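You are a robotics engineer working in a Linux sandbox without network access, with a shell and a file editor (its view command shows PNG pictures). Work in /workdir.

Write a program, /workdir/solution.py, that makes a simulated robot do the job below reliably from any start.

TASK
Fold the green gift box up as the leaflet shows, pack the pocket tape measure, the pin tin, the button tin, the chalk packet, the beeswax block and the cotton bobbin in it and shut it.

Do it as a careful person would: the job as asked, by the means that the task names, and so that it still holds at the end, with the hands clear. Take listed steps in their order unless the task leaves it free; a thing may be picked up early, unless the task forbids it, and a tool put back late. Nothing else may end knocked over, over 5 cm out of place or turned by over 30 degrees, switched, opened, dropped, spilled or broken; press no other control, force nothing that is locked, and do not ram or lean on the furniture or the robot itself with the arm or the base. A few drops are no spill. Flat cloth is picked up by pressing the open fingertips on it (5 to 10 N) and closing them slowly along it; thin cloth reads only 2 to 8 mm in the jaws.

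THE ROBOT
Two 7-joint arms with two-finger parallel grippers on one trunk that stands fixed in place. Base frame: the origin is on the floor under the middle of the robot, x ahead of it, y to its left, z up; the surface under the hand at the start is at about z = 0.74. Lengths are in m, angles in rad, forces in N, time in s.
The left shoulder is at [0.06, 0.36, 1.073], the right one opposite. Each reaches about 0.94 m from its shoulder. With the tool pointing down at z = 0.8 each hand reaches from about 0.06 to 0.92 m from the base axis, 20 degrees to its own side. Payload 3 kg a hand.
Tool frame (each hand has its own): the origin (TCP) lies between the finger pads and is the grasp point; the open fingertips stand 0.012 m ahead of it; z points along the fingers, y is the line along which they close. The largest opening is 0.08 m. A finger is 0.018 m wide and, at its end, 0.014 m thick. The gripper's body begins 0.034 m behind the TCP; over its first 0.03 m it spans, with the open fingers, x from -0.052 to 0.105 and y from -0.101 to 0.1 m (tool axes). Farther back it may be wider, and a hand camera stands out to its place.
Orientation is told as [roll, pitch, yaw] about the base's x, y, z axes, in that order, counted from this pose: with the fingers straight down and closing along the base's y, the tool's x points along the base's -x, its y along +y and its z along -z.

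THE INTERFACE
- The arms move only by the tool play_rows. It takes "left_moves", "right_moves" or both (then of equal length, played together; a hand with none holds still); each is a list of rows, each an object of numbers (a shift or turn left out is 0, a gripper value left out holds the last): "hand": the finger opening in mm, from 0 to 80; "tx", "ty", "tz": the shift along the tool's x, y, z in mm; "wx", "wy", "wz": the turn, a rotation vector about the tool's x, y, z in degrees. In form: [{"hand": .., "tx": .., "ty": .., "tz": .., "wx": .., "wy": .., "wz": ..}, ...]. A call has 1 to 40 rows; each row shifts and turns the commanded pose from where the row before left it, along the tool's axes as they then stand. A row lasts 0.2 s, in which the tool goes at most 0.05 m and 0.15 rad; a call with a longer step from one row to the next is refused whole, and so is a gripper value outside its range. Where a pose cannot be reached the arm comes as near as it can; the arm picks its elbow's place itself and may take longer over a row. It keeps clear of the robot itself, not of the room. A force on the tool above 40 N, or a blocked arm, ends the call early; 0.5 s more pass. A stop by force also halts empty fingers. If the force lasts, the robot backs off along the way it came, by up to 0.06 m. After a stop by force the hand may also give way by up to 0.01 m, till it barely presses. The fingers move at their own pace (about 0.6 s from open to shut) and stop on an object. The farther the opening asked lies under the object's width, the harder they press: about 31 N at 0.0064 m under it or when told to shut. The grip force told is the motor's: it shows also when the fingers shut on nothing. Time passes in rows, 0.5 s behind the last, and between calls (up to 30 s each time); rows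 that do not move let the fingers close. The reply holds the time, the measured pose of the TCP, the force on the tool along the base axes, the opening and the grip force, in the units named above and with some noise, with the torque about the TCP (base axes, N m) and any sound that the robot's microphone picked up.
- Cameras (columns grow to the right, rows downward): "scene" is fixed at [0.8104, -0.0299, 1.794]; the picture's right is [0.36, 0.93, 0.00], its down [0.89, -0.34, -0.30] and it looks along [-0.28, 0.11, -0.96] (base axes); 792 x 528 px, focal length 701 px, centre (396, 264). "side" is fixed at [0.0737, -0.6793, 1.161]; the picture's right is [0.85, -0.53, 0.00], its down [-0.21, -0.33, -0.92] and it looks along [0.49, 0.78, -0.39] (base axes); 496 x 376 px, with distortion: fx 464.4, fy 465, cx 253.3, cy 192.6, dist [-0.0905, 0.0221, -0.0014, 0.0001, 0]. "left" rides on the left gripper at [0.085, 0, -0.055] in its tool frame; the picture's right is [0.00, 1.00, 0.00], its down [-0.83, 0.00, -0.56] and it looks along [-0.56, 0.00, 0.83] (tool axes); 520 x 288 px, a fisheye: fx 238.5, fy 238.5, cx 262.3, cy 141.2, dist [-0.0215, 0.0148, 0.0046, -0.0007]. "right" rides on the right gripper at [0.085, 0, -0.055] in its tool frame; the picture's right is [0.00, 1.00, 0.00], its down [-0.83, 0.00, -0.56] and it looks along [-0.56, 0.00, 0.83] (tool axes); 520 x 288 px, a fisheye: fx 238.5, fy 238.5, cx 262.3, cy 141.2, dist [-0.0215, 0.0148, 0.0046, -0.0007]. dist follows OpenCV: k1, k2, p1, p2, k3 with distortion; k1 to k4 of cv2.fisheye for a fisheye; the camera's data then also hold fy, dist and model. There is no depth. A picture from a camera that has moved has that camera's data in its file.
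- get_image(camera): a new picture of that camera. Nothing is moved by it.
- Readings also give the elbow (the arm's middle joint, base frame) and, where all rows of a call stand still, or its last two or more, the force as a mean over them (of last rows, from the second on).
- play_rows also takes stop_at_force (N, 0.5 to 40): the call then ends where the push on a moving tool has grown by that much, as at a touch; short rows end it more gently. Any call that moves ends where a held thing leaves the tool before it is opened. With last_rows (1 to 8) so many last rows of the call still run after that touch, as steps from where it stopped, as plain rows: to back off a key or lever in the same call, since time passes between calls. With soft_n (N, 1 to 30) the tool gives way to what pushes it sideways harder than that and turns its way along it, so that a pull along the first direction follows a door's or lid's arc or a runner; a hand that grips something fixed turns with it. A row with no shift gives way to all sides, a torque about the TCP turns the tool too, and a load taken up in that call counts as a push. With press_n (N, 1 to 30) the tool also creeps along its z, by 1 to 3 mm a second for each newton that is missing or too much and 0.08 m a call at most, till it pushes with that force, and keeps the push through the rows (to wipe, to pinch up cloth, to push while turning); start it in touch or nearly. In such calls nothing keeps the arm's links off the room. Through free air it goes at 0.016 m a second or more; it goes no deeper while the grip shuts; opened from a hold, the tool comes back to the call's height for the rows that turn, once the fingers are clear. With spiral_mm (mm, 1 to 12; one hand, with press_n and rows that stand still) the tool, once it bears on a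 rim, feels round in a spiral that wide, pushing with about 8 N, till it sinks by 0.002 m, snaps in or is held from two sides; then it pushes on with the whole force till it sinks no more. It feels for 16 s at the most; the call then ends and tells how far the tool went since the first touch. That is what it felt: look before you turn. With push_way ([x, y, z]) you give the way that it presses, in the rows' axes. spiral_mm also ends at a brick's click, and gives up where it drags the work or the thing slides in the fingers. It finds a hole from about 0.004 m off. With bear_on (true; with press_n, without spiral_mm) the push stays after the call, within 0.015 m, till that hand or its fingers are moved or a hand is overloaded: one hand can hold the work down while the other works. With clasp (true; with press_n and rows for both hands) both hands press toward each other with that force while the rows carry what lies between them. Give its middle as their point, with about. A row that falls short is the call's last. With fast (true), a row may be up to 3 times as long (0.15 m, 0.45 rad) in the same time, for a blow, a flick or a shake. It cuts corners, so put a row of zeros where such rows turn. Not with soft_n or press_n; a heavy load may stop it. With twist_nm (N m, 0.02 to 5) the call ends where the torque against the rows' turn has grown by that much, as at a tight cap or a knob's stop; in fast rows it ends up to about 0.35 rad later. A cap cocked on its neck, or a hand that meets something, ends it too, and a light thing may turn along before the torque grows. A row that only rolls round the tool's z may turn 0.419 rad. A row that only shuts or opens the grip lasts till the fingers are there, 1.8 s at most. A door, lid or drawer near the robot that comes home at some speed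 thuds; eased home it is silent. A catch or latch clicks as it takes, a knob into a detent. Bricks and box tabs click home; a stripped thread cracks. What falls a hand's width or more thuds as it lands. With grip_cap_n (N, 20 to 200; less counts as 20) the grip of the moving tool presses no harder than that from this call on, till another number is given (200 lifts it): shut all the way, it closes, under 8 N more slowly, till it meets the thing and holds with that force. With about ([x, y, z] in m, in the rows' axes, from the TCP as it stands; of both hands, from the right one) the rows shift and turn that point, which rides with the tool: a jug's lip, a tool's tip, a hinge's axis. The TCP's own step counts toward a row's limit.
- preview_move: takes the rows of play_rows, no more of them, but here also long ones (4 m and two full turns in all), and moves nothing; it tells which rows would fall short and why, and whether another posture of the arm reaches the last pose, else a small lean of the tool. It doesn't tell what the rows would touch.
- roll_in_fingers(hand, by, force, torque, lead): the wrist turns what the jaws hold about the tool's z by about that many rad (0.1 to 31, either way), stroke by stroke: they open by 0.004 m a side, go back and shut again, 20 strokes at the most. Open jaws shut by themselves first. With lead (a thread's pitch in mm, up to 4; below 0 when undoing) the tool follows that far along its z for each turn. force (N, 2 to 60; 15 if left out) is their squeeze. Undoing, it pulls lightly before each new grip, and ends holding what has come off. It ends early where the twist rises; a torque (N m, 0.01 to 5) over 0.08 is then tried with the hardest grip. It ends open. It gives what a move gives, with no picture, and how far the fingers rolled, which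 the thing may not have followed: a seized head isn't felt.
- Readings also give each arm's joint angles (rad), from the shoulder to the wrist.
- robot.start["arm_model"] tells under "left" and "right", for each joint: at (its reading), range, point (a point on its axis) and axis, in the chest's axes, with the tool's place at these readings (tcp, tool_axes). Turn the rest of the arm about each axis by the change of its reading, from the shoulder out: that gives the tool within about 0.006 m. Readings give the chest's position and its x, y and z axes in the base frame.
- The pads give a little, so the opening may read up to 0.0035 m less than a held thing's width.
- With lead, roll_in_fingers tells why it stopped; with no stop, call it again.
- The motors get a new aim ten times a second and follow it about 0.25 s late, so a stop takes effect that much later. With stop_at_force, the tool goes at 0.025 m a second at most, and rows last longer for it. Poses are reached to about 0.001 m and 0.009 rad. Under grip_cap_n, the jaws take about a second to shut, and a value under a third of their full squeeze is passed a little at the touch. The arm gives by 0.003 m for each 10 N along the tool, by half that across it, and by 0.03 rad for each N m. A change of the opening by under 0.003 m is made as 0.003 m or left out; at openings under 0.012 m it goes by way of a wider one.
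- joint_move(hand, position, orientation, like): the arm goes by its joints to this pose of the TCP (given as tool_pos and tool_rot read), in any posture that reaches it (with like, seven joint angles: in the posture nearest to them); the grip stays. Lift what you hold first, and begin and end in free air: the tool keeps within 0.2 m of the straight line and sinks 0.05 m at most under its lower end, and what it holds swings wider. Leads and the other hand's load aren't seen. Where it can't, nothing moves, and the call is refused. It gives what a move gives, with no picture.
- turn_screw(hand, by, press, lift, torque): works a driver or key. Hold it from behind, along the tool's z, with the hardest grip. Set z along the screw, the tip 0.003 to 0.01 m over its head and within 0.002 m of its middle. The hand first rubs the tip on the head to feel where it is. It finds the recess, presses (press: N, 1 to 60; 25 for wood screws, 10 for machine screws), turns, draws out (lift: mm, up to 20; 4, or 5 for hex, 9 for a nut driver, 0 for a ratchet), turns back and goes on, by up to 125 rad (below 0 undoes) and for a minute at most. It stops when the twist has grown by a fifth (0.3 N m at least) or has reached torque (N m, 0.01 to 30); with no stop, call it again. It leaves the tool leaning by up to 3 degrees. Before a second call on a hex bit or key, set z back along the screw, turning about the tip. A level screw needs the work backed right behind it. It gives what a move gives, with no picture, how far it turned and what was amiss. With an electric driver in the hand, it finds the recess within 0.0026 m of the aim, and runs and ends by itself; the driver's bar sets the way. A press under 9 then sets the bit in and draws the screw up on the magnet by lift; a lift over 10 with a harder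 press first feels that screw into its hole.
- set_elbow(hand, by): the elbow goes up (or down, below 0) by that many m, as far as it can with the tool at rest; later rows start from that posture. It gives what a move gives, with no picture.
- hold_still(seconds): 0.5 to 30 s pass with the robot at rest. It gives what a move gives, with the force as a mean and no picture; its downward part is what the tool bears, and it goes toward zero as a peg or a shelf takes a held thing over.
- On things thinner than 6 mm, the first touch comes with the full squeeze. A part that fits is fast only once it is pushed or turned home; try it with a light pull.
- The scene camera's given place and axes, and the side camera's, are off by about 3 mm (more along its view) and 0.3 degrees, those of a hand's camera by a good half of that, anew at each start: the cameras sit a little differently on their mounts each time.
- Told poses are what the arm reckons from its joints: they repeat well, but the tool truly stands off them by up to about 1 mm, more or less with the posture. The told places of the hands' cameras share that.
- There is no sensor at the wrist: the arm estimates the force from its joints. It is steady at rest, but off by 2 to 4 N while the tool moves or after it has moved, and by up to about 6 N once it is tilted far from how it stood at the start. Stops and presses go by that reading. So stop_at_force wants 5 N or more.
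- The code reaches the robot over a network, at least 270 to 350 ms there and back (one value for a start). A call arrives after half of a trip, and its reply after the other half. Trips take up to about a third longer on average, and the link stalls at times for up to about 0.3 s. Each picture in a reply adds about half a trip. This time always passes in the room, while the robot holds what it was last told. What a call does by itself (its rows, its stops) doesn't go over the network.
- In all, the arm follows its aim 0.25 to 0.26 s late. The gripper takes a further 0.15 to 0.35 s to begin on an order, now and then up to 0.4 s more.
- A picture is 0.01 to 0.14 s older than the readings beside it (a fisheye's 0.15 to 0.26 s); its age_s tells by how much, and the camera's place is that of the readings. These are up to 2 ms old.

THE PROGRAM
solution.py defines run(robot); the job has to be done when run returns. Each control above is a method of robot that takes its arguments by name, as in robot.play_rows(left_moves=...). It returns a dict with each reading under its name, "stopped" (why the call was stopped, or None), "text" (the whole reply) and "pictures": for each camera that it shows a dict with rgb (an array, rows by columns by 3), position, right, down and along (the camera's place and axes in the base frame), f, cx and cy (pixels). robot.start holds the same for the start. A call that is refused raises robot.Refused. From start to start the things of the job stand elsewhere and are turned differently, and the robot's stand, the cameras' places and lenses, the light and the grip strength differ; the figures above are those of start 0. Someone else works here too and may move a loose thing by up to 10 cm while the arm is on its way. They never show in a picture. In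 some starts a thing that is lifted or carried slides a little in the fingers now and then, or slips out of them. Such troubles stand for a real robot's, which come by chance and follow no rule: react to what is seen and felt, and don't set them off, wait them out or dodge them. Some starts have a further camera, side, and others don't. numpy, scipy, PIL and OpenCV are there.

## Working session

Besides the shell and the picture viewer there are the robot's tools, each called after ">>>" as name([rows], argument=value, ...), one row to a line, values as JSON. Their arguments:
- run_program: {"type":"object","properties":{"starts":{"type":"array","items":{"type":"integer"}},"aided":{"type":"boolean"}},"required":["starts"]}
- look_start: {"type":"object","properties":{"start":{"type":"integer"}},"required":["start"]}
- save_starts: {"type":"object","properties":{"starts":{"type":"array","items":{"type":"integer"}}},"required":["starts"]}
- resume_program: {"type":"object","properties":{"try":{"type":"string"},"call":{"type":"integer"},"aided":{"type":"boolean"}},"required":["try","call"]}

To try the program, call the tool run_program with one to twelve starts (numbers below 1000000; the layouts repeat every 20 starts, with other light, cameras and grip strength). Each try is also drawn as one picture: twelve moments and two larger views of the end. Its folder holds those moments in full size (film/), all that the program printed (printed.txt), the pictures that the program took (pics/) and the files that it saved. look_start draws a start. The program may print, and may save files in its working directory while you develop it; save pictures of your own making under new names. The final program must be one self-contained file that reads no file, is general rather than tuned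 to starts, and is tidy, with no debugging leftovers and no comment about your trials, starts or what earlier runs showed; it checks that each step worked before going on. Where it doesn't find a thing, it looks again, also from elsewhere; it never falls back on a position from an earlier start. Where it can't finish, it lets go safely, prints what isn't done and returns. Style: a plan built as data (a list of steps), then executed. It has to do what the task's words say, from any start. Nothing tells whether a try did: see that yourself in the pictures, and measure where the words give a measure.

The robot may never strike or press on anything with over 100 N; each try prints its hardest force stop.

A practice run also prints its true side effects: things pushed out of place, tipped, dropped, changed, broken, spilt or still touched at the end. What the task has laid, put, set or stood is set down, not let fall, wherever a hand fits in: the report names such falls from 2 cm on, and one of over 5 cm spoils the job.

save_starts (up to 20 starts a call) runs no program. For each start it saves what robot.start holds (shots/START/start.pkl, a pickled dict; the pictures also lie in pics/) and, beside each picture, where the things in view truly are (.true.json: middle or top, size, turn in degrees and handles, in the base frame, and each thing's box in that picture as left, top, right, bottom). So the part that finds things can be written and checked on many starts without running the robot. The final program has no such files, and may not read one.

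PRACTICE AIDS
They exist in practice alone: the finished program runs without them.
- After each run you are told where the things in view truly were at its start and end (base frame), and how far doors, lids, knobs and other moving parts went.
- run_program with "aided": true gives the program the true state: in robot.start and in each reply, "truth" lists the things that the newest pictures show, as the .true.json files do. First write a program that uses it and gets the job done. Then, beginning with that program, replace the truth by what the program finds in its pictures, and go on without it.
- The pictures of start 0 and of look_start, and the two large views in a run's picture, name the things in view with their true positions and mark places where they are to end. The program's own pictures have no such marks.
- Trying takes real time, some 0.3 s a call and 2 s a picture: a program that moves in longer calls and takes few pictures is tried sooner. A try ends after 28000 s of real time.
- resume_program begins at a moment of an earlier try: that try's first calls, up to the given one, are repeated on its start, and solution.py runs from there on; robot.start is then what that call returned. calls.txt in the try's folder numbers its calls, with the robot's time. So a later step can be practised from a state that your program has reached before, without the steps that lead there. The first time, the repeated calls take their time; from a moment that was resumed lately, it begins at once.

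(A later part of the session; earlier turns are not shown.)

>>> run_program(starts=[400,401,403,406,409,410,412,413,415,416,417,419], aided=true)

```text
start 400: the program ran to its end; ended at 1174 s after 496 calls; force stops 0; side effects: none; picture: runs/090_start400/film.png
truly, at the start (base frame, m): green gift box middle [0.57, 0.203, 0.741], turned -6.0 degrees; pocket tape measure middle [0.345, -0.193, 0.749], turned 38.0 degrees; green gift box inside top [0.57, 0.205, 0.743], turned -6.0 degrees; pin tin middle [0.495, -0.131, 0.748], turned -56.0 degrees; button tin middle [0.384, 0.005, 0.749], turned 121.0 degrees; chalk packet middle [0.639, -0.226, 0.748], turned -10.0 degrees; beeswax block middle [0.595, -0.056, 0.749], turned 3.0 degrees; cotton bobbin middle [0.477, -0.017, 0.749], turned 29.0 degrees; green gift box left side middle [0.454, 0.215, 0.741], turned to 0.0 degrees (shut 90.0, open 0.0); green gift box front wall middle [0.56, 0.097, 0.741], turned to -0.0 degrees (shut 90.0, open 0.0); green gift box wall top middle [0.557, 0.069, 0.741], turned to -0.0 degrees (shut 90.0, open 0.0); green gift box left front ear middle [0.444, 0.108, 0.741], turned to -0.0 degrees (shut 90.0, open 0.0); green gift box back wall middle [0.58, 0.31, 0.741], turned to -0.0 degrees (shut 90.0, open 0.0); green gift box left back ear middle [0.464, 0.32, 0.741], turned to 0.0 degrees (shut 90.0, open 0.0); green gift box right side middle [0.686, 0.192, 0.741], turned to 0.0 degrees (shut 90.0, open 0.0); green gift box inner wall middle [0.554, 0.041, 0.741], turned to -0.0 degrees (shut 90.0, open 0.0)
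truly, at the end (base frame, m): green gift box middle [0.525, 0.077, 0.741], turned 7.0 degrees; pocket tape measure middle [0.478, 0.035, 0.752], turned 37.0 degrees; green gift box inside top [0.525, 0.079, 0.743], turned 7.0 degrees; pin tin middle [0.464, 0.107, 0.751], turned -82.0 degrees; button tin middle [0.582, 0.053, 0.752], turned 178.0 degrees; chalk packet middle [0.576, 0.122, 0.751], turned 98.0 degrees; beeswax block middle [0.519, 0.119, 0.752], turned 97.0 degrees; cotton bobbin middle [0.529, 0.058, 0.752], turned -57.0 degrees; green gift box wall top middle [0.535, -0.001, 0.791], turned to 91.4 degrees (shut 90.0, open 0.0); green gift box front wall middle [0.535, -0.004, 0.767], turned to 89.4 degrees (shut 90.0, open 0.0); green gift box lid flap middle [0.534, 0.008, 0.769], turned to 86.6 degrees (shut 90.0, open 0.0); green gift box inner wall middle [0.534, 0.003, 0.767], turned to 87.8 degrees (shut 90.0, open 0.0); green gift box right front ear middle [0.597, 0.007, 0.767], turned to 89.6 degrees (shut 90.0, open 0.0); green gift box left front ear middle [0.473, -0.009, 0.767], turned to 89.6 degrees (shut 90.0, open 0.0); green gift box lid middle [0.524, 0.084, 0.791], turned to 93.1 degrees (shut 90.0, open 0.0); green gift box right lid wing middle [0.611, 0.092, 0.771], turned to 89.9 degrees (shut 90.0, open 0.0)
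truly, parts that move: green gift box left side turns from 90 (shut) to 0 (open) degrees: 0 at the start, 0 to 140.5 on the way, 89.4 at the end; green gift box front wall turns from 90 (shut) to 0 (open) degrees: -0 at the start, -0 to 92 on the way, 89.4 at the end; green gift box wall top turns from 90 (shut) to 0 (open) degrees: -0 at the start, -0 to 97.2 on the way, 91.4 at the end; green gift box left front ear turns from 90 (shut) to 0 (open) degrees: -0 at the start, -9.2 to 139.2 on the way, 89.6 at the end; green gift box back wall turns from 90 (shut) to 0 (open) degrees: -0 at the start, -0.4 to 90.5 on the way, 87.5 at the end; green gift box left back ear turns from 90 (shut) to 0 (open) degrees: 0 at the start, -9.4 to 144 on the way, 89.4 at the end; green gift box right side turns from 90 (shut) to 0 (open) degrees: 0 at the start, 0 to 139.1 on the way, 89.4 at the end; green gift box inner wall turns from 90 (shut) to 0 (open) degrees: -0 at the start, -0 to 106 on the way, 87.8 at the end
raise the back wall: test exception at call 270 row 17
pack the button tin: stopped in row 4 (right hand): the held thing left the tool; the commanded pose is now th
pack the beeswax block: stopped in row 4 (right hand): the held thing left the tool; the commanded pose is now
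shut the lid: test exception at call 453 row 8
done

start 401: the program ran to its end; ended at 1057 s after 434 calls; force stops 0; side effects: none; picture: runs/090_start401/film.png
truly, at the start (base frame, m): green gift box middle [0.545, 0.175, 0.741], turned 32.0 degrees; pocket tape measure middle [0.443, -0.095, 0.749], turned -76.0 degrees; green gift box inside top [0.544, 0.176, 0.743], turned 32.0 degrees; pin tin middle [0.418, -0.321, 0.748], turned 5.0 degrees; button tin middle [0.366, 0.009, 0.749], turned -155.0 degrees; chalk packet middle [0.59, -0.114, 0.748], turned -116.0 degrees; beeswax block middle [0.694, -0.125, 0.749], turned -108.0 degrees; cotton bobbin middle [0.486, -0.265, 0.749], turned 166.0 degrees; green gift box front wall middle [0.602, 0.085, 0.741], turned to -0.0 degrees (shut 90.0, open 0.0); green gift box wall top middle [0.617, 0.061, 0.741], turned to -0.0 degrees (shut 90.0, open 0.0); green gift box left side middle [0.446, 0.112, 0.741], turned to 0.0 degrees (shut 90.0, open 0.0); green gift box inner wall middle [0.632, 0.037, 0.741], turned to -0.0 degrees (shut 90.0, open 0.0); green gift box left front ear middle [0.504, 0.022, 0.741], turned to -0.0 degrees (shut 90.0, open 0.0); green gift box right side middle [0.643, 0.237, 0.741], turned to 0.0 degrees (shut 90.0, open 0.0); green gift box right front ear middle [0.701, 0.147, 0.741], turned to -0.0 degrees (shut 90.0, open 0.0); green gift box back wall middle [0.488, 0.265, 0.741], turned to -0.0 degrees (shut 90.0, open 0.0)
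truly, at the end (base frame, m): green gift box middle [0.508, -0.005, 0.741], turned 0.0 degrees; pocket tape measure middle [0.457, -0.033, 0.752], turned -81.0 degrees; green gift box inside top [0.508, -0.004, 0.743], turned 0.0 degrees; pin tin middle [0.45, 0.034, 0.751], turned 89.0 degrees; button tin middle [0.561, -0.035, 0.752], turned -63.0 degrees; chalk packet middle [0.564, 0.032, 0.751], turned -90.0 degrees; beeswax block middle [0.507, 0.038, 0.752], turned -91.0 degrees; cotton bobbin middle [0.509, -0.025, 0.752], turned 172.0 degrees; green gift box wall top middle [0.508, -0.084, 0.792], turned to 88.8 degrees (shut 90.0, open 0.0); green gift box front wall middle [0.508, -0.087, 0.767], turned to 89.4 degrees (shut 90.0, open 0.0); green gift box inner wall middle [0.508, -0.08, 0.767], turned to 90.4 degrees (shut 90.0, open 0.0); green gift box lid flap middle [0.508, -0.075, 0.766], turned to 85.5 degrees (shut 90.0, open 0.0); green gift box left front ear middle [0.445, -0.083, 0.767], turned to 89.6 degrees (shut 90.0, open 0.0); green gift box right front ear middle [0.57, -0.084, 0.767], turned to 89.6 degrees (shut 90.0, open 0.0); green gift box lid middle [0.508, 0.002, 0.789], turned to 94.2 degrees (shut 90.0, open 0.0); green gift box left lid wing middle [0.424, 0.0, 0.77], turned to 98.4 degrees (shut 90.0, open 0.0)
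truly, parts that move: green gift box front wall turns from 90 (shut) to 0 (open) degrees: -0 at the start, -0 to 90.9 on the way, 89.4 at the end; green gift box wall top turns from 90 (shut) to 0 (open) degrees: -0 at the start, -0 to 96.4 on the way, 88.8 at the end; green gift box left side turns from 90 (shut) to 0 (open) degrees: 0 at the start, 0 to 140.5 on the way, 89.5 at the end; green gift box inner wall turns from 90 (shut) to 0 (open) degrees: -0 at the start, -0 to 109.2 on the way, 90.4 at the end; green gift box left front ear turns from 90 (shut) to 0 (open) degrees: -0 at the start, -9.1 to 140.5 on the way, 89.6 at the end; green gift box right side turns from 90 (shut) to 0 (open) degrees: 0 at the start, 0 to 140.4 on the way, 89.5 at the end; green gift box right front ear turns from 90 (shut) to 0 (open) degrees: -0 at the start, -8.9 to 139.4 on the way, 89.6 at the end; green gift box back wall turns from 90 (shut) to 0 (open) degrees: -0 at the start, -0.2 to 90.5 on the way, 87.6 at the end
raise the back wall: test exception at call 260 row 1
pack the pin tin: stopped in row 11 (right hand): the held thing left the tool; the commanded pose is now the 
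done

start 403: the program ran to its end; ended at 1269 s after 509 calls; force stops 0; side effects: none; picture: runs/090_start403/film.png
truly, at the start (base frame, m): green gift box middle [0.625, 0.158, 0.741], turned 13.0 degrees; pocket tape measure middle [0.491, -0.087, 0.749], turned -138.0 degrees; green gift box inside top [0.625, 0.16, 0.743], turned 13.0 degrees; pin tin middle [0.487, -0.184, 0.748], turned 106.0 degrees; button tin middle [0.834, -0.129, 0.749], turned -76.0 degrees; chalk packet middle [0.72, -0.155, 0.748], turned 31.0 degrees; beeswax block middle [0.637, -0.157, 0.749], turned 89.0 degrees; cotton bobbin middle [0.629, -0.264, 0.749], turned 112.0 degrees; green gift box left side middle [0.511, 0.133, 0.741], turned to 0.0 degrees (shut 90.0, open 0.0); green gift box left back ear middle [0.488, 0.237, 0.741], turned to 0.0 degrees (shut 90.0, open 0.0); green gift box back wall middle [0.602, 0.263, 0.741], turned to -0.0 degrees (shut 90.0, open 0.0); green gift box left front ear middle [0.535, 0.028, 0.741], turned to -0.0 degrees (shut 90.0, open 0.0); green gift box front wall middle [0.648, 0.054, 0.741], turned to -0.0 degrees (shut 90.0, open 0.0); green gift box left lid wing middle [0.475, 0.342, 0.741], turned to 0.0 degrees (shut 90.0, open 0.0); green gift box wall top middle [0.655, 0.026, 0.741], turned to -0.0 degrees (shut 90.0, open 0.0); green gift box lid middle [0.58, 0.362, 0.741], turned to 0.0 degrees (shut 90.0, open 0.0)
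truly, at the end (base frame, m): green gift box middle [0.504, 0.051, 0.741], turned -5.0 degrees; pocket tape measure middle [0.45, 0.026, 0.752], turned -139.0 degrees; green gift box inside top [0.504, 0.053, 0.743], turned -5.0 degrees; pin tin middle [0.448, 0.092, 0.751], turned 86.0 degrees; button tin middle [0.552, 0.014, 0.752], turned -69.0 degrees; chalk packet middle [0.562, 0.084, 0.751], turned 85.0 degrees; beeswax block middle [0.505, 0.093, 0.752], turned 85.0 degrees; cotton bobbin middle [0.504, 0.03, 0.752], turned 113.0 degrees; green gift box wall top middle [0.498, -0.027, 0.792], turned to 89.5 degrees (shut 90.0, open 0.0); green gift box front wall middle [0.497, -0.031, 0.767], turned to 89.4 degrees (shut 90.0, open 0.0); green gift box inner wall middle [0.498, -0.023, 0.767], turned to 89.7 degrees (shut 90.0, open 0.0); green gift box lid flap middle [0.498, -0.019, 0.766], turned to 85.5 degrees (shut 90.0, open 0.0); green gift box left front ear middle [0.435, -0.022, 0.767], turned to 89.6 degrees (shut 90.0, open 0.0); green gift box right front ear middle [0.56, -0.032, 0.767], turned to 89.6 degrees (shut 90.0, open 0.0); green gift box lid middle [0.505, 0.058, 0.789], turned to 94.3 degrees (shut 90.0, open 0.0); green gift box left lid wing middle [0.42, 0.062, 0.77], turned to 97.1 degrees (shut 90.0, open 0.0)
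truly, parts that move: green gift box left side turns from 90 (shut) to 0 (open) degrees: 0 at the start, 0 to 139.6 on the way, 89.6 at the end; green gift box left back ear turns from 90 (shut) to 0 (open) degrees: 0 at the start, -7.3 to 147.3 on the way, 89.5 at the end; green gift box back wall turns from 90 (shut) to 0 (open) degrees: -0 at the start, -0.6 to 90.5 on the way, 87.6 at the end; green gift box left front ear turns from 90 (shut) to 0 (open) degrees: -0 at the start, -7.1 to 140.2 on the way, 89.6 at the end; green gift box front wall turns from 90 (shut) to 0 (open) degrees: -0 at the start, -0 to 91.6 on the way, 89.4 at the end; green gift box left lid wing turns from 90 (shut) to 0 (open) degrees: 0 at the start, 0 to 166.3 on the way, 97.1 at the end; green gift box wall top turns from 90 (shut) to 0 (open) degrees: -0 at the start, -0 to 96.9 on the way, 89.5 at the end; green gift box lid turns from 90 (shut) to 0 (open) degrees: 0 at the start, 0 to 94.3 on the way, 94.3 at the end
raise the back wall: test exception at call 302 row 17
pack the chalk packet: stopped in row 4 (right hand): the held thing left the tool; the commanded pose is now 
pack the cotton bobbin: stopped in row 4 (right hand): the held thing left the tool; the commanded pose is now
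done

start 406: the program ran to its end; ended at 1018 s after 417 calls; force stops 1, the hardest at 40 N; side effects: none; picture: runs/090_start406/film.png
truly, at the start (base frame, m): green gift box middle [0.466, 0.037, 0.741], turned 12.0 degrees; pocket tape measure middle [0.6, -0.256, 0.749], turned 162.0 degrees; green gift box inside top [0.466, 0.039, 0.743], turned 12.0 degrees; pin tin middle [0.304, -0.157, 0.748], turned -22.0 degrees; button tin middle [0.35, -0.27, 0.749], turned 56.0 degrees; chalk packet middle [0.502, -0.253, 0.748], turned 55.0 degrees; beeswax block middle [0.417, -0.348, 0.749], turned 55.0 degrees; cotton bobbin middle [0.514, -0.385, 0.749], turned 59.0 degrees; green gift box left side middle [0.352, 0.013, 0.741], turned to 0.0 degrees (shut 90.0, open 0.0); green gift box back wall middle [0.444, 0.142, 0.741], turned to -0.0 degrees (shut 90.0, open 0.0); green gift box left back ear middle [0.33, 0.117, 0.741], turned to 0.0 degrees (shut 90.0, open 0.0); green gift box front wall middle [0.489, -0.067, 0.741], turned to -0.0 degrees (shut 90.0, open 0.0); green gift box left front ear middle [0.375, -0.092, 0.741], turned to -0.0 degrees (shut 90.0, open 0.0); green gift box wall top middle [0.495, -0.095, 0.741], turned to -0.0 degrees (shut 90.0, open 0.0); green gift box right side middle [0.581, 0.062, 0.741], turned to 0.0 degrees (shut 90.0, open 0.0); green gift box inner wall middle [0.501, -0.122, 0.741], turned to -0.0 degrees (shut 90.0, open 0.0)
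truly, at the end (base frame, m): green gift box middle [0.437, 0.129, 0.741], turned 3.0 degrees; pocket tape measure middle [0.388, 0.101, 0.752], turned 156.0 degrees; green gift box inside top [0.437, 0.131, 0.743], turned 3.0 degrees; pin tin middle [0.376, 0.166, 0.751], turned 93.0 degrees; button tin middle [0.49, 0.102, 0.752], turned 64.0 degrees; chalk packet middle [0.49, 0.171, 0.751], turned 93.0 degrees; beeswax block middle [0.434, 0.172, 0.752], turned 93.0 degrees; cotton bobbin middle [0.439, 0.111, 0.752], turned 55.0 degrees; green gift box wall top middle [0.441, 0.051, 0.792], turned to 87.6 degrees (shut 90.0, open 0.0); green gift box front wall middle [0.441, 0.048, 0.767], turned to 89.4 degrees (shut 90.0, open 0.0); green gift box inner wall middle [0.441, 0.055, 0.767], turned to 91.6 degrees (shut 90.0, open 0.0); green gift box lid flap middle [0.441, 0.059, 0.767], turned to 85.8 degrees (shut 90.0, open 0.0); green gift box left front ear middle [0.379, 0.048, 0.767], turned to 89.6 degrees (shut 90.0, open 0.0); green gift box right front ear middle [0.504, 0.054, 0.767], turned to 89.6 degrees (shut 90.0, open 0.0); green gift box lid middle [0.437, 0.137, 0.789], turned to 94.0 degrees (shut 90.0, open 0.0); green gift box left lid wing middle [0.35, 0.129, 0.77], turned to 90.3 degrees (shut 90.0, open 0.0)
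truly, parts that move: green gift box left side turns from 90 (shut) to 0 (open) degrees: 0 at the start, 0 to 140.1 on the way, 89.8 at the end; green gift box back wall turns from 90 (shut) to 0 (open) degrees: -0 at the start, -0.4 to 90.5 on the way, 87.6 at the end; green gift box left back ear turns from 90 (shut) to 0 (open) degrees: 0 at the start, -8.5 to 146.4 on the way, 89.4 at the end; green gift box front wall turns from 90 (shut) to 0 (open) degrees: -0 at the start, -0 to 91.3 on the way, 89.4 at the end; green gift box left front ear turns from 90 (shut) to 0 (open) degrees: -0 at the start, -8.2 to 140.3 on the way, 89.6 at the end; green gift box wall top turns from 90 (shut) to 0 (open) degrees: -0 at the start, -0 to 96.8 on the way, 87.6 at the end; green gift box right side turns from 90 (shut) to 0 (open) degrees: 0 at the start, 0 to 140.9 on the way, 89.5 at the end; green gift box inner wall turns from 90 (shut) to 0 (open) degrees: -0 at the start, -0 to 107.6 on the way, 91.6 at the end
fold the front wall over the ears: stopped in row 4 (right hand): the force on the tool passed its limit at 40
done

start 409: the program ran to its end; ended at 922 s after 359 calls; force stops 3, the hardest at 40 N; side effects: none; picture: runs/090_start409/film.png
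truly, at the start (base frame, m): green gift box middle [0.563, 0.165, 0.741], turned 25.0 degrees; pocket tape measure middle [0.691, -0.119, 0.749], turned -133.0 degrees; green gift box inside top [0.562, 0.166, 0.743], turned 25.0 degrees; pin tin middle [0.457, -0.047, 0.748], turned 125.0 degrees; button tin middle [0.612, -0.18, 0.749], turned 175.0 degrees; chalk packet middle [0.463, -0.325, 0.748], turned -8.0 degrees; beeswax block middle [0.49, -0.18, 0.749], turned 165.0 degrees; cotton bobbin middle [0.816, -0.227, 0.749], turned -116.0 degrees; green gift box right side middle [0.669, 0.213, 0.741], turned to 0.0 degrees (shut 90.0, open 0.0); green gift box right back ear middle [0.625, 0.31, 0.741], turned to 0.0 degrees (shut 90.0, open 0.0); green gift box back wall middle [0.519, 0.262, 0.741], turned to -0.0 degrees (shut 90.0, open 0.0); green gift box right front ear middle [0.714, 0.115, 0.741], turned to -0.0 degrees (shut 90.0, open 0.0); green gift box right lid wing middle [0.571, 0.401, 0.741], turned to 0.0 degrees (shut 90.0, open 0.0); green gift box front wall middle [0.608, 0.067, 0.741], turned to -0.0 degrees (shut 90.0, open 0.0); green gift box lid middle [0.476, 0.354, 0.741], turned to -0.0 degrees (shut 90.0, open 0.0); green gift box left side middle [0.457, 0.116, 0.741], turned to 0.0 degrees (shut 90.0, open 0.0)
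truly, at the end (base frame, m): green gift box middle [0.468, -0.092, 0.741], turned -5.0 degrees; pocket tape measure middle [0.691, -0.119, 0.749], turned -133.0 degrees; green gift box inside top [0.468, -0.09, 0.743], turned -5.0 degrees; pin tin middle [0.445, -0.195, 0.748], turned 174.0 degrees; button tin middle [0.612, -0.18, 0.749], turned 175.0 degrees; chalk packet middle [0.463, -0.325, 0.748], turned -8.0 degrees; beeswax block middle [0.494, -0.215, 0.749], turned -134.0 degrees; cotton bobbin middle [0.816, -0.227, 0.749], turned -116.0 degrees; green gift box wall top middle [0.461, -0.17, 0.791], turned to 93.7 degrees (shut 90.0, open 0.0); green gift box front wall middle [0.461, -0.173, 0.767], turned to 89.5 degrees (shut 90.0, open 0.0); green gift box inner wall middle [0.461, -0.166, 0.766], turned to 85.4 degrees (shut 90.0, open 0.0); green gift box left front ear middle [0.399, -0.164, 0.767], turned to 89.6 degrees (shut 90.0, open 0.0); green gift box right front ear middle [0.523, -0.176, 0.767], turned to 89.6 degrees (shut 90.0, open 0.0); green gift box left side middle [0.377, -0.084, 0.767], turned to 89.7 degrees (shut 90.0, open 0.0); green gift box right side middle [0.559, -0.1, 0.767], turned to 89.7 degrees (shut 90.0, open 0.0); green gift box left back ear middle [0.412, -0.005, 0.767], turned to 84.1 degrees (shut 90.0, open 0.0)
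truly, parts that move: green gift box right side turns from 90 (shut) to 0 (open) degrees: 0 at the start, 0 to 140 on the way, 89.7 at the end; green gift box right back ear turns from 90 (shut) to 0 (open) degrees: 0 at the start, -8.2 to 143.7 on the way, 83.2 at the end; green gift box back wall turns from 90 (shut) to 0 (open) degrees: -0 at the start, -7.4 to 5.2 on the way, 5.2 at the end; green gift box right front ear turns from 90 (shut) to 0 (open) degrees: -0 at the start, -7.9 to 138.7 on the way, 89.6 at the end; green gift box right lid wing turns from 90 (shut) to 0 (open) degrees: 0 at the start, 0 to 154.4 on the way, 90.6 at the end; green gift box front wall turns from 90 (shut) to 0 (open) degrees: -0 at the start, -0 to 93.1 on the way, 89.5 at the end; green gift box lid turns from 90 (shut) to 0 (open) degrees: -0 at the start, -2.5 to 13 on the way, 2.3 at the end; green gift box left side turns from 90 (shut) to 0 (open) degrees: 0 at the start, 0 to 138.2 on the way, 89.7 at the end
raise the back wall: test exception at call 251 row 1
raise the back wall: stopped in row 6 (right hand): the force on the tool passed its limit at 40 N (the readin
raise the back wall: stopped in row 6 (right hand): the force on the tool passed its limit at 40 N (the readin
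raise the back wall: the fingers no longer bear on the box
raise the back wall: stopped in row 12 (right hand): the force on the tool passed its limit at 40 N (the readi
Not done from 15 raise the back wall

start 410: the program ran to its end; ended at 1060 s after 420 calls; force stops 1, the hardest at 40 N; side effects: none; picture: runs/090_start410/film.png
truly, at the start (base frame, m): green gift box middle [0.541, 0.23, 0.741], turned -50.0 degrees; pocket tape measure middle [0.407, -0.094, 0.749], turned -110.0 degrees; green gift box inside top [0.542, 0.231, 0.743], turned -50.0 degrees; pin tin middle [0.464, -0.187, 0.748], turned -94.0 degrees; button tin middle [0.603, -0.043, 0.749], turned -29.0 degrees; chalk packet middle [0.648, 0.033, 0.748], turned 9.0 degrees; beeswax block middle [0.53, -0.216, 0.749], turned -94.0 degrees; cotton bobbin middle [0.616, -0.239, 0.749], turned -122.0 degrees; green gift box left side middle [0.466, 0.32, 0.741], turned to 0.0 degrees (shut 90.0, open 0.0); green gift box front wall middle [0.458, 0.162, 0.741], turned to -0.0 degrees (shut 90.0, open 0.0); green gift box wall top middle [0.437, 0.144, 0.741], turned to -0.0 degrees (shut 90.0, open 0.0); green gift box left front ear middle [0.384, 0.251, 0.741], turned to -0.0 degrees (shut 90.0, open 0.0); green gift box back wall middle [0.623, 0.298, 0.741], turned to -0.0 degrees (shut 90.0, open 0.0); green gift box inner wall middle [0.415, 0.126, 0.741], turned to -0.0 degrees (shut 90.0, open 0.0); green gift box right side middle [0.615, 0.14, 0.741], turned to 0.0 degrees (shut 90.0, open 0.0); green gift box left back ear middle [0.549, 0.388, 0.741], turned to 0.0 degrees (shut 90.0, open 0.0)
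truly, at the end (base frame, m): green gift box middle [0.446, 0.058, 0.741], turned -2.0 degrees; pocket tape measure middle [0.392, 0.03, 0.752], turned -118.0 degrees; green gift box inside top [0.446, 0.06, 0.743], turned -2.0 degrees; pin tin middle [0.388, 0.097, 0.751], turned -92.0 degrees; button tin middle [0.496, 0.023, 0.752], turned -45.0 degrees; chalk packet middle [0.501, 0.096, 0.751], turned 88.0 degrees; beeswax block middle [0.444, 0.1, 0.752], turned -92.0 degrees; cotton bobbin middle [0.445, 0.037, 0.752], turned -117.0 degrees; green gift box wall top middle [0.444, -0.02, 0.792], turned to 86.0 degrees (shut 90.0, open 0.0); green gift box front wall middle [0.444, -0.024, 0.767], turned to 89.4 degrees (shut 90.0, open 0.0); green gift box lid flap middle [0.444, -0.012, 0.769], turned to 86.7 degrees (shut 90.0, open 0.0); green gift box inner wall middle [0.444, -0.017, 0.767], turned to 93.2 degrees (shut 90.0, open 0.0); green gift box left front ear middle [0.381, -0.019, 0.767], turned to 89.6 degrees (shut 90.0, open 0.0); green gift box right front ear middle [0.506, -0.022, 0.767], turned to 89.6 degrees (shut 90.0, open 0.0); green gift box lid middle [0.446, 0.065, 0.791], turned to 93.0 degrees (shut 90.0, open 0.0); green gift box left lid wing middle [0.361, 0.064, 0.772], turned to 97.3 degrees (shut 90.0, open 0.0)
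truly, parts that move: green gift box left side turns from 90 (shut) to 0 (open) degrees: 0 at the start, 0 to 139.8 on the way, 89.3 at the end; green gift box front wall turns from 90 (shut) to 0 (open) degrees: -0 at the start, -0 to 92 on the way, 89.4 at the end; green gift box wall top turns from 90 (shut) to 0 (open) degrees: -0 at the start, -0 to 97.1 on the way, 86 at the end; green gift box left front ear turns from 90 (shut) to 0 (open) degrees: -0 at the start, -7.6 to 140.6 on the way, 89.6 at the end; green gift box back wall turns from 90 (shut) to 0 (open) degrees: -0 at the start, -0.9 to 90.5 on the way, 87.5 at the end; green gift box inner wall turns from 90 (shut) to 0 (open) degrees: -0 at the start, -0 to 105.1 on the way, 93.2 at the end; green gift box right side turns from 90 (shut) to 0 (open) degrees: 0 at the start, 0 to 140.5 on the way, 89.3 at the end; green gift box left back ear turns from 90 (shut) to 0 (open) degrees: 0 at the start, -7.8 to 144.5 on the way, 89.4 at the end
raise the back wall: test exception at call 261 row 5
done

start 412: the program ran to its end; ended at 713 s after 271 calls; force stops 0; side effects: none; picture: runs/090_start412/film.png
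truly, at the start (base frame, m): green gift box middle [0.486, 0.119, 0.741], turned 23.0 degrees; pocket tape measure middle [0.473, -0.342, 0.749], turned 171.0 degrees; green gift box inside top [0.485, 0.121, 0.743], turned 23.0 degrees; pin tin middle [0.543, -0.194, 0.748], turned 56.0 degrees; button tin middle [0.7, -0.093, 0.749], turned -128.0 degrees; chalk packet middle [0.332, -0.248, 0.748], turned 45.0 degrees; beeswax block middle [0.586, -0.337, 0.749], turned -23.0 degrees; cotton bobbin middle [0.407, -0.249, 0.749], turned -127.0 degrees; green gift box right side middle [0.593, 0.165, 0.741], turned to 0.0 degrees (shut 90.0, open 0.0); green gift box right front ear middle [0.635, 0.066, 0.741], turned to -0.0 degrees (shut 90.0, open 0.0); green gift box right back ear middle [0.552, 0.262, 0.741], turned to 0.0 degrees (shut 90.0, open 0.0); green gift box front wall middle [0.527, 0.021, 0.741], turned to -0.0 degrees (shut 90.0, open 0.0); green gift box back wall middle [0.444, 0.218, 0.741], turned to -0.0 degrees (shut 90.0, open 0.0); green gift box wall top middle [0.538, -0.005, 0.741], turned to -0.0 degrees (shut 90.0, open 0.0); green gift box inner wall middle [0.549, -0.031, 0.741], turned to -0.0 degrees (shut 90.0, open 0.0); green gift box right lid wing middle [0.501, 0.355, 0.741], turned to 0.0 degrees (shut 90.0, open 0.0)
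truly, at the end (base frame, m): green gift box middle [0.513, -0.011, 0.741], turned 4.0 degrees; pocket tape measure middle [0.473, -0.342, 0.749], turned 171.0 degrees; green gift box inside top [0.513, -0.009, 0.743], turned 4.0 degrees; pin tin middle [0.543, -0.194, 0.748], turned 56.0 degrees; button tin middle [0.7, -0.093, 0.749], turned -128.0 degrees; chalk packet middle [0.332, -0.248, 0.748], turned 45.0 degrees; beeswax block middle [0.586, -0.337, 0.749], turned -23.0 degrees; cotton bobbin middle [0.407, -0.249, 0.749], turned -127.0 degrees; green gift box wall top middle [0.519, -0.089, 0.792], turned to 83.1 degrees (shut 90.0, open 0.0); green gift box left front ear middle [0.456, -0.094, 0.767], turned to 89.6 degrees (shut 90.0, open 0.0); green gift box front wall middle [0.519, -0.093, 0.767], turned to 89.5 degrees (shut 90.0, open 0.0); green gift box inner wall middle [0.519, -0.086, 0.768], turned to 96.0 degrees (shut 90.0, open 0.0); green gift box lid flap middle [0.49, 0.278, 0.801], turned to 52.7 degrees (shut 90.0, open 0.0); green gift box right front ear middle [0.581, -0.084, 0.767], turned to 89.6 degrees (shut 90.0, open 0.0); green gift box left side middle [0.421, -0.018, 0.767], turned to 88.9 degrees (shut 90.0, open 0.0); green gift box right side middle [0.605, -0.004, 0.767], turned to 89.0 degrees (shut 90.0, open 0.0)
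truly, parts that move: green gift box right side turns from 90 (shut) to 0 (open) degrees: 0 at the start, 0 to 139 on the way, 89 at the end; green gift box right front ear turns from 90 (shut) to 0 (open) degrees: -0 at the start, -6.5 to 139.1 on the way, 89.6 at the end; green gift box right back ear turns from 90 (shut) to 0 (open) degrees: 0 at the start, -6.7 to 144.9 on the way, 84.2 at the end; green gift box front wall turns from 90 (shut) to 0 (open) degrees: -0 at the start, -0 to 91.7 on the way, 89.5 at the end; green gift box back wall turns from 90 (shut) to 0 (open) degrees: -0 at the start, -0.3 to 12.7 on the way, 12.7 at the end; green gift box wall top turns from 90 (shut) to 0 (open) degrees: -0 at the start, -0 to 97.1 on the way, 83.1 at the end; green gift box inner wall turns from 90 (shut) to 0 (open) degrees: -0 at the start, -0 to 103.4 on the way, 96 at the end; green gift box right lid wing turns from 90 (shut) to 0 (open) degrees: 0 at the start, 0 to 156.5 on the way, 92 at the end
raise the back wall: test exception at call 228 row 11
raise the back wall: the box does not look as it should
raise the back wall: the box does not look as it should
raise the back wall: the box does not look as it should
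raise the back wall: the box does not look as it should
Not done from 15 raise the back wall

start 413: the program ran to its end; ended at 1071 s after 435 calls; force stops 0; side effects: none; picture: runs/090_start413/film.png
truly, at the start (base frame, m): green gift box middle [0.602, 0.271, 0.741], turned 30.0 degrees; pocket tape measure middle [0.636, -0.077, 0.749], turned 81.0 degrees; green gift box inside top [0.601, 0.272, 0.743], turned 30.0 degrees; pin tin middle [0.776, -0.123, 0.748], turned 25.0 degrees; button tin middle [0.561, -0.007, 0.749], turned 72.0 degrees; chalk packet middle [0.719, 0.041, 0.748], turned -55.0 degrees; beeswax block middle [0.819, -0.049, 0.749], turned 16.0 degrees; cotton bobbin middle [0.691, -0.161, 0.749], turned -66.0 degrees; green gift box front wall middle [0.656, 0.178, 0.741], turned to -0.0 degrees (shut 90.0, open 0.0); green gift box left side middle [0.501, 0.212, 0.741], turned to 0.0 degrees (shut 90.0, open 0.0); green gift box wall top middle [0.67, 0.154, 0.741], turned to -0.0 degrees (shut 90.0, open 0.0); green gift box left front ear middle [0.555, 0.119, 0.741], turned to -0.0 degrees (shut 90.0, open 0.0); green gift box inner wall middle [0.684, 0.13, 0.741], turned to -0.0 degrees (shut 90.0, open 0.0); green gift box back wall middle [0.548, 0.363, 0.741], turned to -0.0 degrees (shut 90.0, open 0.0); green gift box right side middle [0.703, 0.329, 0.741], turned to 0.0 degrees (shut 90.0, open 0.0); green gift box right front ear middle [0.757, 0.237, 0.741], turned to -0.0 degrees (shut 90.0, open 0.0)
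truly, at the end (base frame, m): green gift box middle [0.546, 0.132, 0.741], turned 9.0 degrees; pocket tape measure middle [0.499, 0.093, 0.752], turned 87.0 degrees; green gift box inside top [0.545, 0.133, 0.743], turned 9.0 degrees; pin tin middle [0.484, 0.158, 0.751], turned 99.0 degrees; button tin middle [0.603, 0.108, 0.752], turned 69.0 degrees; chalk packet middle [0.595, 0.177, 0.751], turned -81.0 degrees; beeswax block middle [0.539, 0.174, 0.752], turned 99.0 degrees; cotton bobbin middle [0.55, 0.113, 0.752], turned -71.0 degrees; green gift box wall top middle [0.557, 0.054, 0.792], turned to 84.0 degrees (shut 90.0, open 0.0); green gift box front wall middle [0.558, 0.051, 0.767], turned to 89.5 degrees (shut 90.0, open 0.0); green gift box inner wall middle [0.557, 0.058, 0.768], turned to 95.1 degrees (shut 90.0, open 0.0); green gift box lid flap middle [0.556, 0.062, 0.766], turned to 85.5 degrees (shut 90.0, open 0.0); green gift box left front ear middle [0.496, 0.044, 0.767], turned to 89.6 degrees (shut 90.0, open 0.0); green gift box right front ear middle [0.619, 0.064, 0.767], turned to 89.6 degrees (shut 90.0, open 0.0); green gift box lid middle [0.544, 0.138, 0.789], turned to 94.3 degrees (shut 90.0, open 0.0); green gift box left lid wing middle [0.461, 0.123, 0.77], turned to 97.9 degrees (shut 90.0, open 0.0)
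truly, parts that move: green gift box front wall turns from 90 (shut) to 0 (open) degrees: -0 at the start, -0 to 92.1 on the way, 89.5 at the end; green gift box left side turns from 90 (shut) to 0 (open) degrees: 0 at the start, -0.7 to 139.5 on the way, 89.6 at the end; green gift box wall top turns from 90 (shut) to 0 (open) degrees: -0 at the start, -0 to 97.2 on the way, 84 at the end; green gift box left front ear turns from 90 (shut) to 0 (open) degrees: -0 at the start, -7 to 140.5 on the way, 89.6 at the end; green gift box inner wall turns from 90 (shut) to 0 (open) degrees: -0 at the start, -0 to 108 on the way, 95.1 at the end; green gift box back wall turns from 90 (shut) to 0 (open) degrees: -0 at the start, -0.8 to 90.5 on the way, 87.6 at the end; green gift box right side turns from 90 (shut) to 0 (open) degrees: 0 at the start, 0 to 140 on the way, 89.6 at the end; green gift box right front ear turns from 90 (shut) to 0 (open) degrees: -0 at the start, -7.9 to 140.1 on the way, 89.6 at the end
done

start 415: the program ran to its end; ended at 1057 s after 416 calls; force stops 0; side effects: none; picture: runs/090_start415/film.png
truly, at the start (base frame, m): green gift box middle [0.637, 0.104, 0.741], turned 8.0 degrees; pocket tape measure middle [0.667, -0.345, 0.749], turned -119.0 degrees; green gift box inside top [0.637, 0.106, 0.743], turned 8.0 degrees; pin tin middle [0.56, -0.366, 0.748], turned 78.0 degrees; button tin middle [0.505, -0.202, 0.749], turned 118.0 degrees; chalk packet middle [0.435, -0.337, 0.748], turned 167.0 degrees; beeswax block middle [0.651, -0.172, 0.749], turned -89.0 degrees; cotton bobbin middle [0.714, -0.27, 0.749], turned -9.0 degrees; green gift box back wall middle [0.622, 0.21, 0.741], turned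 to -0.0 degrees (shut 90.0, open 0.0); green gift box left side middle [0.521, 0.088, 0.741], turned to 0.0 degrees (shut 90.0, open 0.0); green gift box right side middle [0.752, 0.12, 0.741], turned to 0.0 degrees (shut 90.0, open 0.0); green gift box front wall middle [0.652, -0.002, 0.741], turned to -0.0 degrees (shut 90.0, open 0.0); green gift box left back ear middle [0.507, 0.193, 0.741], turned to 0.0 degrees (shut 90.0, open 0.0); green gift box right back ear middle [0.737, 0.226, 0.741], turned to 0.0 degrees (shut 90.0, open 0.0); green gift box wall top middle [0.656, -0.03, 0.741], turned to -0.0 degrees (shut 90.0, open 0.0); green gift box left front ear middle [0.537, -0.019, 0.741], turned to -0.0 degrees (shut 90.0, open 0.0)
truly, at the end (base frame, m): green gift box middle [0.567, -0.062, 0.741], turned 1.0 degrees; pocket tape measure middle [0.515, -0.091, 0.752], turned -116.0 degrees; green gift box inside top [0.567, -0.06, 0.743], turned 1.0 degrees; pin tin middle [0.508, -0.026, 0.751], turned 91.0 degrees; button tin middle [0.62, -0.093, 0.752], turned 118.0 degrees; chalk packet middle [0.622, -0.024, 0.751], turned -89.0 degrees; beeswax block middle [0.566, -0.02, 0.752], turned -89.0 degrees; cotton bobbin middle [0.568, -0.082, 0.752], turned -11.0 degrees; green gift box wall top middle [0.568, -0.141, 0.791], turned to 92.3 degrees (shut 90.0, open 0.0); green gift box front wall middle [0.568, -0.144, 0.767], turned to 89.4 degrees (shut 90.0, open 0.0); green gift box inner wall middle [0.568, -0.137, 0.767], turned to 86.9 degrees (shut 90.0, open 0.0); green gift box lid flap middle [0.568, -0.132, 0.767], turned to 86.0 degrees (shut 90.0, open 0.0); green gift box left front ear middle [0.506, -0.141, 0.767], turned to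 89.6 degrees (shut 90.0, open 0.0); green gift box right front ear middle [0.631, -0.139, 0.767], turned to 89.6 degrees (shut 90.0, open 0.0); green gift box lid middle [0.567, -0.055, 0.79], turned to 93.7 degrees (shut 90.0, open 0.0); green gift box left lid wing middle [0.483, -0.059, 0.771], turned to 98.2 degrees (shut 90.0, open 0.0)
truly, parts that move: green gift box back wall turns from 90 (shut) to 0 (open) degrees: -0 at the start, -0.7 to 90.5 on the way, 87.6 at the end; green gift box left side turns from 90 (shut) to 0 (open) degrees: 0 at the start, 0 to 141.4 on the way, 89.5 at the end; green gift box right side turns from 90 (shut) to 0 (open) degrees: 0 at the start, 0 to 140 on the way, 89.5 at the end; green gift box front wall turns from 90 (shut) to 0 (open) degrees: -0 at the start, -0 to 91.5 on the way, 89.4 at the end; green gift box left back ear turns from 90 (shut) to 0 (open) degrees: 0 at the start, -11.3 to 146 on the way, 89.4 at the end; green gift box right back ear turns from 90 (shut) to 0 (open) degrees: 0 at the start, -8.3 to 144.8 on the way, 89.4 at the end; green gift box wall top turns from 90 (shut) to 0 (open) degrees: -0 at the start, -0 to 96.8 on the way, 92.3 at the end; green gift box left front ear turns from 90 (shut) to 0 (open) degrees: -0 at the start, -11.1 to 140 on the way, 89.6 at the end
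raise the back wall: test exception at call 239 row 5
raise the back wall: the card is not where the fingers should bear on it
done

start 416: the program ran to its end; ended at 853 s after 333 calls; force stops 1, the hardest at 40 N; side effects: none; picture: runs/090_start416/film.png
truly, at the start (base frame, m): green gift box middle [0.509, 0.208, 0.741], turned 19.0 degrees; pocket tape measure middle [0.35, -0.023, 0.749], turned -113.0 degrees; green gift box inside top [0.509, 0.209, 0.743], turned 19.0 degrees; pin tin middle [0.459, -0.241, 0.748], turned -135.0 degrees; button tin middle [0.349, -0.13, 0.749], turned 118.0 degrees; chalk packet middle [0.636, -0.178, 0.748], turned 127.0 degrees; beeswax block middle [0.524, -0.093, 0.749], turned -106.0 degrees; cotton bobbin middle [0.442, -0.161, 0.749], turned 69.0 degrees; leaflet middle [0.771, 0.281, 0.873], turned -83.0 degrees; green gift box right side middle [0.62, 0.246, 0.741], turned to 0.0 degrees (shut 90.0, open 0.0); green gift box right front ear middle [0.654, 0.144, 0.741], turned to -0.0 degrees (shut 90.0, open 0.0); green gift box right back ear middle [0.585, 0.346, 0.741], turned to 0.0 degrees (shut 90.0, open 0.0); green gift box front wall middle [0.544, 0.107, 0.741], turned to -0.0 degrees (shut 90.0, open 0.0); green gift box back wall middle [0.474, 0.309, 0.741], turned to -0.0 degrees (shut 90.0, open 0.0); green gift box wall top middle [0.553, 0.08, 0.741], turned to -0.0 degrees (shut 90.0, open 0.0); green gift box inner wall middle [0.562, 0.054, 0.741], turned to -0.0 degrees (shut 90.0, open 0.0)
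truly, at the end (base frame, m): green gift box middle [0.468, 0.008, 0.741], turned 5.0 degrees; pocket tape measure middle [0.35, -0.023, 0.749], turned -113.0 degrees; green gift box inside top [0.467, 0.01, 0.743], turned 5.0 degrees; pin tin middle [0.459, -0.241, 0.748], turned -135.0 degrees; button tin middle [0.349, -0.13, 0.749], turned 118.0 degrees; chalk packet middle [0.636, -0.178, 0.748], turned 127.0 degrees; beeswax block middle [0.525, -0.097, 0.749], turned -105.0 degrees; cotton bobbin middle [0.442, -0.161, 0.749], turned 69.0 degrees; green gift box wall top middle [0.475, -0.07, 0.792], turned to 84.6 degrees (shut 90.0, open 0.0); green gift box left front ear middle [0.412, -0.076, 0.767], turned to 89.6 degrees (shut 90.0, open 0.0); green gift box front wall middle [0.475, -0.074, 0.767], turned to 89.4 degrees (shut 90.0, open 0.0); green gift box lid flap middle [0.447, 0.23, 0.905], turned to 52.3 degrees (shut 90.0, open 0.0); green gift box inner wall middle [0.474, -0.067, 0.768], turned to 94.6 degrees (shut 90.0, open 0.0); green gift box right front ear middle [0.537, -0.065, 0.767], turned to 89.6 degrees (shut 90.0, open 0.0); green gift box left side middle [0.376, -0.001, 0.767], turned to 89.0 degrees (shut 90.0, open 0.0); green gift box right side middle [0.559, 0.016, 0.767], turned to 89.2 degrees (shut 90.0, open 0.0)
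truly, parts that move: green gift box right side turns from 90 (shut) to 0 (open) degrees: 0 at the start, 0 to 140 on the way, 89.2 at the end; green gift box right front ear turns from 90 (shut) to 0 (open) degrees: -0 at the start, -8 to 139.5 on the way, 89.6 at the end; green gift box right back ear turns from 90 (shut) to 0 (open) degrees: 0 at the start, -8.2 to 144.8 on the way, 85.5 at the end; green gift box front wall turns from 90 (shut) to 0 (open) degrees: -0 at the start, -0 to 91.4 on the way, 89.4 at the end; green gift box back wall turns from 90 (shut) to 0 (open) degrees: -0 at the start, -0.6 to 46.9 on the way, 42.2 at the end; green gift box wall top turns from 90 (shut) to 0 (open) degrees: -0 at the start, -0 to 96.2 on the way, 84.6 at the end; green gift box inner wall turns from 90 (shut) to 0 (open) degrees: -0 at the start, -0 to 107.1 on the way, 94.6 at the end; green gift box lid turns from 90 (shut) to 0 (open) degrees: 0 at the start, 0 to 15.4 on the way, 3.4 at the end
raise the back wall: test exception at call 290 row 1
raise the back wall: the box does not look as it should
raise the back wall: the box does not look as it should
raise the back wall: the box does not look as it should
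raise the back wall: the box does not look as it should
Not done from 15 raise the back wall

start 417: the program ran to its end; ended at 987 s after 399 calls; force stops 0; side effects: none; picture: runs/090_start417/film.png
truly, at the start (base frame, m): green gift box middle [0.465, 0.271, 0.741], turned -9.0 degrees; pocket tape measure middle [0.713, -0.114, 0.749], turned -101.0 degrees; green gift box inside top [0.465, 0.272, 0.743], turned -9.0 degrees; pin tin middle [0.597, 0.062, 0.748], turned -83.0 degrees; button tin middle [0.535, -0.146, 0.749], turned -107.0 degrees; chalk packet middle [0.636, -0.05, 0.748], turned -146.0 degrees; beeswax block middle [0.721, 0.155, 0.749], turned -69.0 degrees; cotton bobbin middle [0.683, 0.023, 0.749], turned 108.0 degrees; green gift box right back ear middle [0.596, 0.358, 0.741], turned to 0.0 degrees (shut 90.0, open 0.0); green gift box right lid wing middle [0.602, 0.464, 0.741], turned to 0.0 degrees (shut 90.0, open 0.0); green gift box back wall middle [0.481, 0.376, 0.741], turned to -0.0 degrees (shut 90.0, open 0.0); green gift box right side middle [0.58, 0.253, 0.741], turned to 0.0 degrees (shut 90.0, open 0.0); green gift box lid middle [0.496, 0.477, 0.741], turned to 0.0 degrees (shut 90.0, open 0.0); green gift box lid flap middle [0.511, 0.573, 0.741], turned to 0.0 degrees (shut 90.0, open 0.0); green gift box right front ear middle [0.564, 0.147, 0.741], turned to -0.0 degrees (shut 90.0, open 0.0); green gift box left back ear middle [0.366, 0.393, 0.741], turned to 0.0 degrees (shut 90.0, open 0.0)
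truly, at the end (base frame, m): green gift box middle [0.443, 0.139, 0.741], turned -5.0 degrees; pocket tape measure middle [0.388, 0.113, 0.752], turned -103.0 degrees; green gift box inside top [0.443, 0.141, 0.743], turned -5.0 degrees; pin tin middle [0.388, 0.181, 0.751], turned -95.0 degrees; button tin middle [0.497, 0.102, 0.752], turned -104.0 degrees; chalk packet middle [0.503, 0.173, 0.751], turned -95.0 degrees; beeswax block middle [0.448, 0.182, 0.752], turned -95.0 degrees; cotton bobbin middle [0.444, 0.12, 0.752], turned 106.0 degrees; green gift box wall top middle [0.437, 0.061, 0.792], turned to 82.7 degrees (shut 90.0, open 0.0); green gift box front wall middle [0.437, 0.058, 0.767], turned to 89.5 degrees (shut 90.0, open 0.0); green gift box inner wall middle [0.437, 0.065, 0.768], turned to 96.4 degrees (shut 90.0, open 0.0); green gift box lid flap middle [0.438, 0.069, 0.766], turned to 85.6 degrees (shut 90.0, open 0.0); green gift box right front ear middle [0.499, 0.056, 0.767], turned to 89.6 degrees (shut 90.0, open 0.0); green gift box left front ear middle [0.375, 0.066, 0.767], turned to 89.6 degrees (shut 90.0, open 0.0); green gift box lid middle [0.444, 0.146, 0.789], turned to 94.1 degrees (shut 90.0, open 0.0); green gift box left lid wing middle [0.359, 0.15, 0.77], turned to 97.1 degrees (shut 90.0, open 0.0)
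truly, parts that move: green gift box right back ear turns from 90 (shut) to 0 (open) degrees: 0 at the start, -6.8 to 144.4 on the way, 89.6 at the end; green gift box right lid wing turns from 90 (shut) to 0 (open) degrees: 0 at the start, 0 to 154.9 on the way, 90.7 at the end; green gift box back wall turns from 90 (shut) to 0 (open) degrees: -0 at the start, -0.9 to 90.5 on the way, 87.6 at the end; green gift box right side turns from 90 (shut) to 0 (open) degrees: 0 at the start, 0 to 139.2 on the way, 89.5 at the end; green gift box lid turns from 90 (shut) to 0 (open) degrees: 0 at the start, -0.1 to 94.1 on the way, 94.1 at the end; green gift box lid flap turns from 90 (shut) to 0 (open) degrees: 0 at the start, 0 to 104.7 on the way, 85.6 at the end; green gift box right front ear turns from 90 (shut) to 0 (open) degrees: -0 at the start, -6.7 to 140.2 on the way, 89.6 at the end; green gift box left back ear turns from 90 (shut) to 0 (open) degrees: 0 at the start, -8.1 to 141.5 on the way, 89.5 at the end
shut the lid: test exception at call 357 row 4
done

start 419: the program ran to its end; ended at 944 s after 392 calls; force stops 0; side effects: none; picture: runs/090_start419/film.png
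truly, at the start (base frame, m): green gift box middle [0.464, 0.167, 0.741], turned 8.0 degrees; pocket tape measure middle [0.726, -0.172, 0.749], turned 46.0 degrees; green gift box inside top [0.463, 0.169, 0.743], turned 8.0 degrees; pin tin middle [0.515, -0.174, 0.748], turned 45.0 degrees; button tin middle [0.433, -0.128, 0.749], turned -39.0 degrees; chalk packet middle [0.51, -0.272, 0.748], turned 18.0 degrees; beeswax block middle [0.638, -0.265, 0.749], turned 69.0 degrees; cotton bobbin middle [0.624, -0.06, 0.749], turned 124.0 degrees; green gift box right side middle [0.579, 0.183, 0.741], turned to 0.0 degrees (shut 90.0, open 0.0); green gift box right front ear middle [0.594, 0.076, 0.741], turned to -0.0 degrees (shut 90.0, open 0.0); green gift box right back ear middle [0.564, 0.288, 0.741], turned to 0.0 degrees (shut 90.0, open 0.0); green gift box inner wall middle [0.486, 0.006, 0.741], turned to -0.0 degrees (shut 90.0, open 0.0); leaflet middle [0.926, 0.182, 0.873], turned -74.0 degrees; green gift box front wall middle [0.478, 0.061, 0.741], turned to -0.0 degrees (shut 90.0, open 0.0); green gift box wall top middle [0.482, 0.033, 0.741], turned to -0.0 degrees (shut 90.0, open 0.0); green gift box back wall middle [0.449, 0.273, 0.741], turned to -0.0 degrees (shut 90.0, open 0.0)
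truly, at the end (base frame, m): green gift box middle [0.465, 0.022, 0.741], turned 2.0 degrees; pocket tape measure middle [0.414, -0.009, 0.752], turned 47.0 degrees; green gift box inside top [0.465, 0.024, 0.743], turned 2.0 degrees; pin tin middle [0.407, 0.057, 0.751], turned 92.0 degrees; button tin middle [0.521, -0.008, 0.752], turned -36.0 degrees; chalk packet middle [0.52, 0.063, 0.751], turned 92.0 degrees; beeswax block middle [0.463, 0.064, 0.752], turned 92.0 degrees; cotton bobbin middle [0.468, 0.002, 0.752], turned 118.0 degrees; green gift box wall top middle [0.469, -0.057, 0.791], turned to 92.9 degrees (shut 90.0, open 0.0); green gift box front wall middle [0.469, -0.06, 0.767], turned to 89.4 degrees (shut 90.0, open 0.0); green gift box inner wall middle [0.468, -0.053, 0.767], turned to 86.3 degrees (shut 90.0, open 0.0); green gift box lid flap middle [0.468, -0.048, 0.764], turned to 84.9 degrees (shut 90.0, open 0.0); green gift box left front ear middle [0.406, -0.059, 0.767], turned to 89.6 degrees (shut 90.0, open 0.0); green gift box right front ear middle [0.531, -0.054, 0.767], turned to 89.6 degrees (shut 90.0, open 0.0); green gift box lid middle [0.465, 0.029, 0.788], turned to 94.8 degrees (shut 90.0, open 0.0); green gift box left lid wing middle [0.379, 0.023, 0.769], turned to 91.1 degrees (shut 90.0, open 0.0)
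truly, parts that move: green gift box right side turns from 90 (shut) to 0 (open) degrees: 0 at the start, 0 to 139.6 on the way, 89.7 at the end; green gift box right front ear turns from 90 (shut) to 0 (open) degrees: -0 at the start, -7.1 to 138.5 on the way, 89.6 at the end; green gift box right back ear turns from 90 (shut) to 0 (open) degrees: 0 at the start, -7.4 to 145.4 on the way, 89.4 at the end; green gift box inner wall turns from 90 (shut) to 0 (open) degrees: -0 at the start, -0 to 102 on the way, 86.3 at the end; green gift box front wall turns from 90 (shut) to 0 (open) degrees: -0 at the start, -0 to 91.5 on the way, 89.4 at the end; green gift box wall top turns from 90 (shut) to 0 (open) degrees: -0 at the start, -0 to 97.2 on the way, 92.9 at the end; green gift box back wall turns from 90 (shut) to 0 (open) degrees: -0 at the start, -0.6 to 90.5 on the way, 87.6 at the end; green gift box lid turns from 90 (shut) to 0 (open) degrees: 0 at the start, -2 to 94.8 on the way, 94.8 at the end
raise the back wall: test exception at call 218 row 1
raise the back wall: the card is not where the fingers should bear on it
done
```

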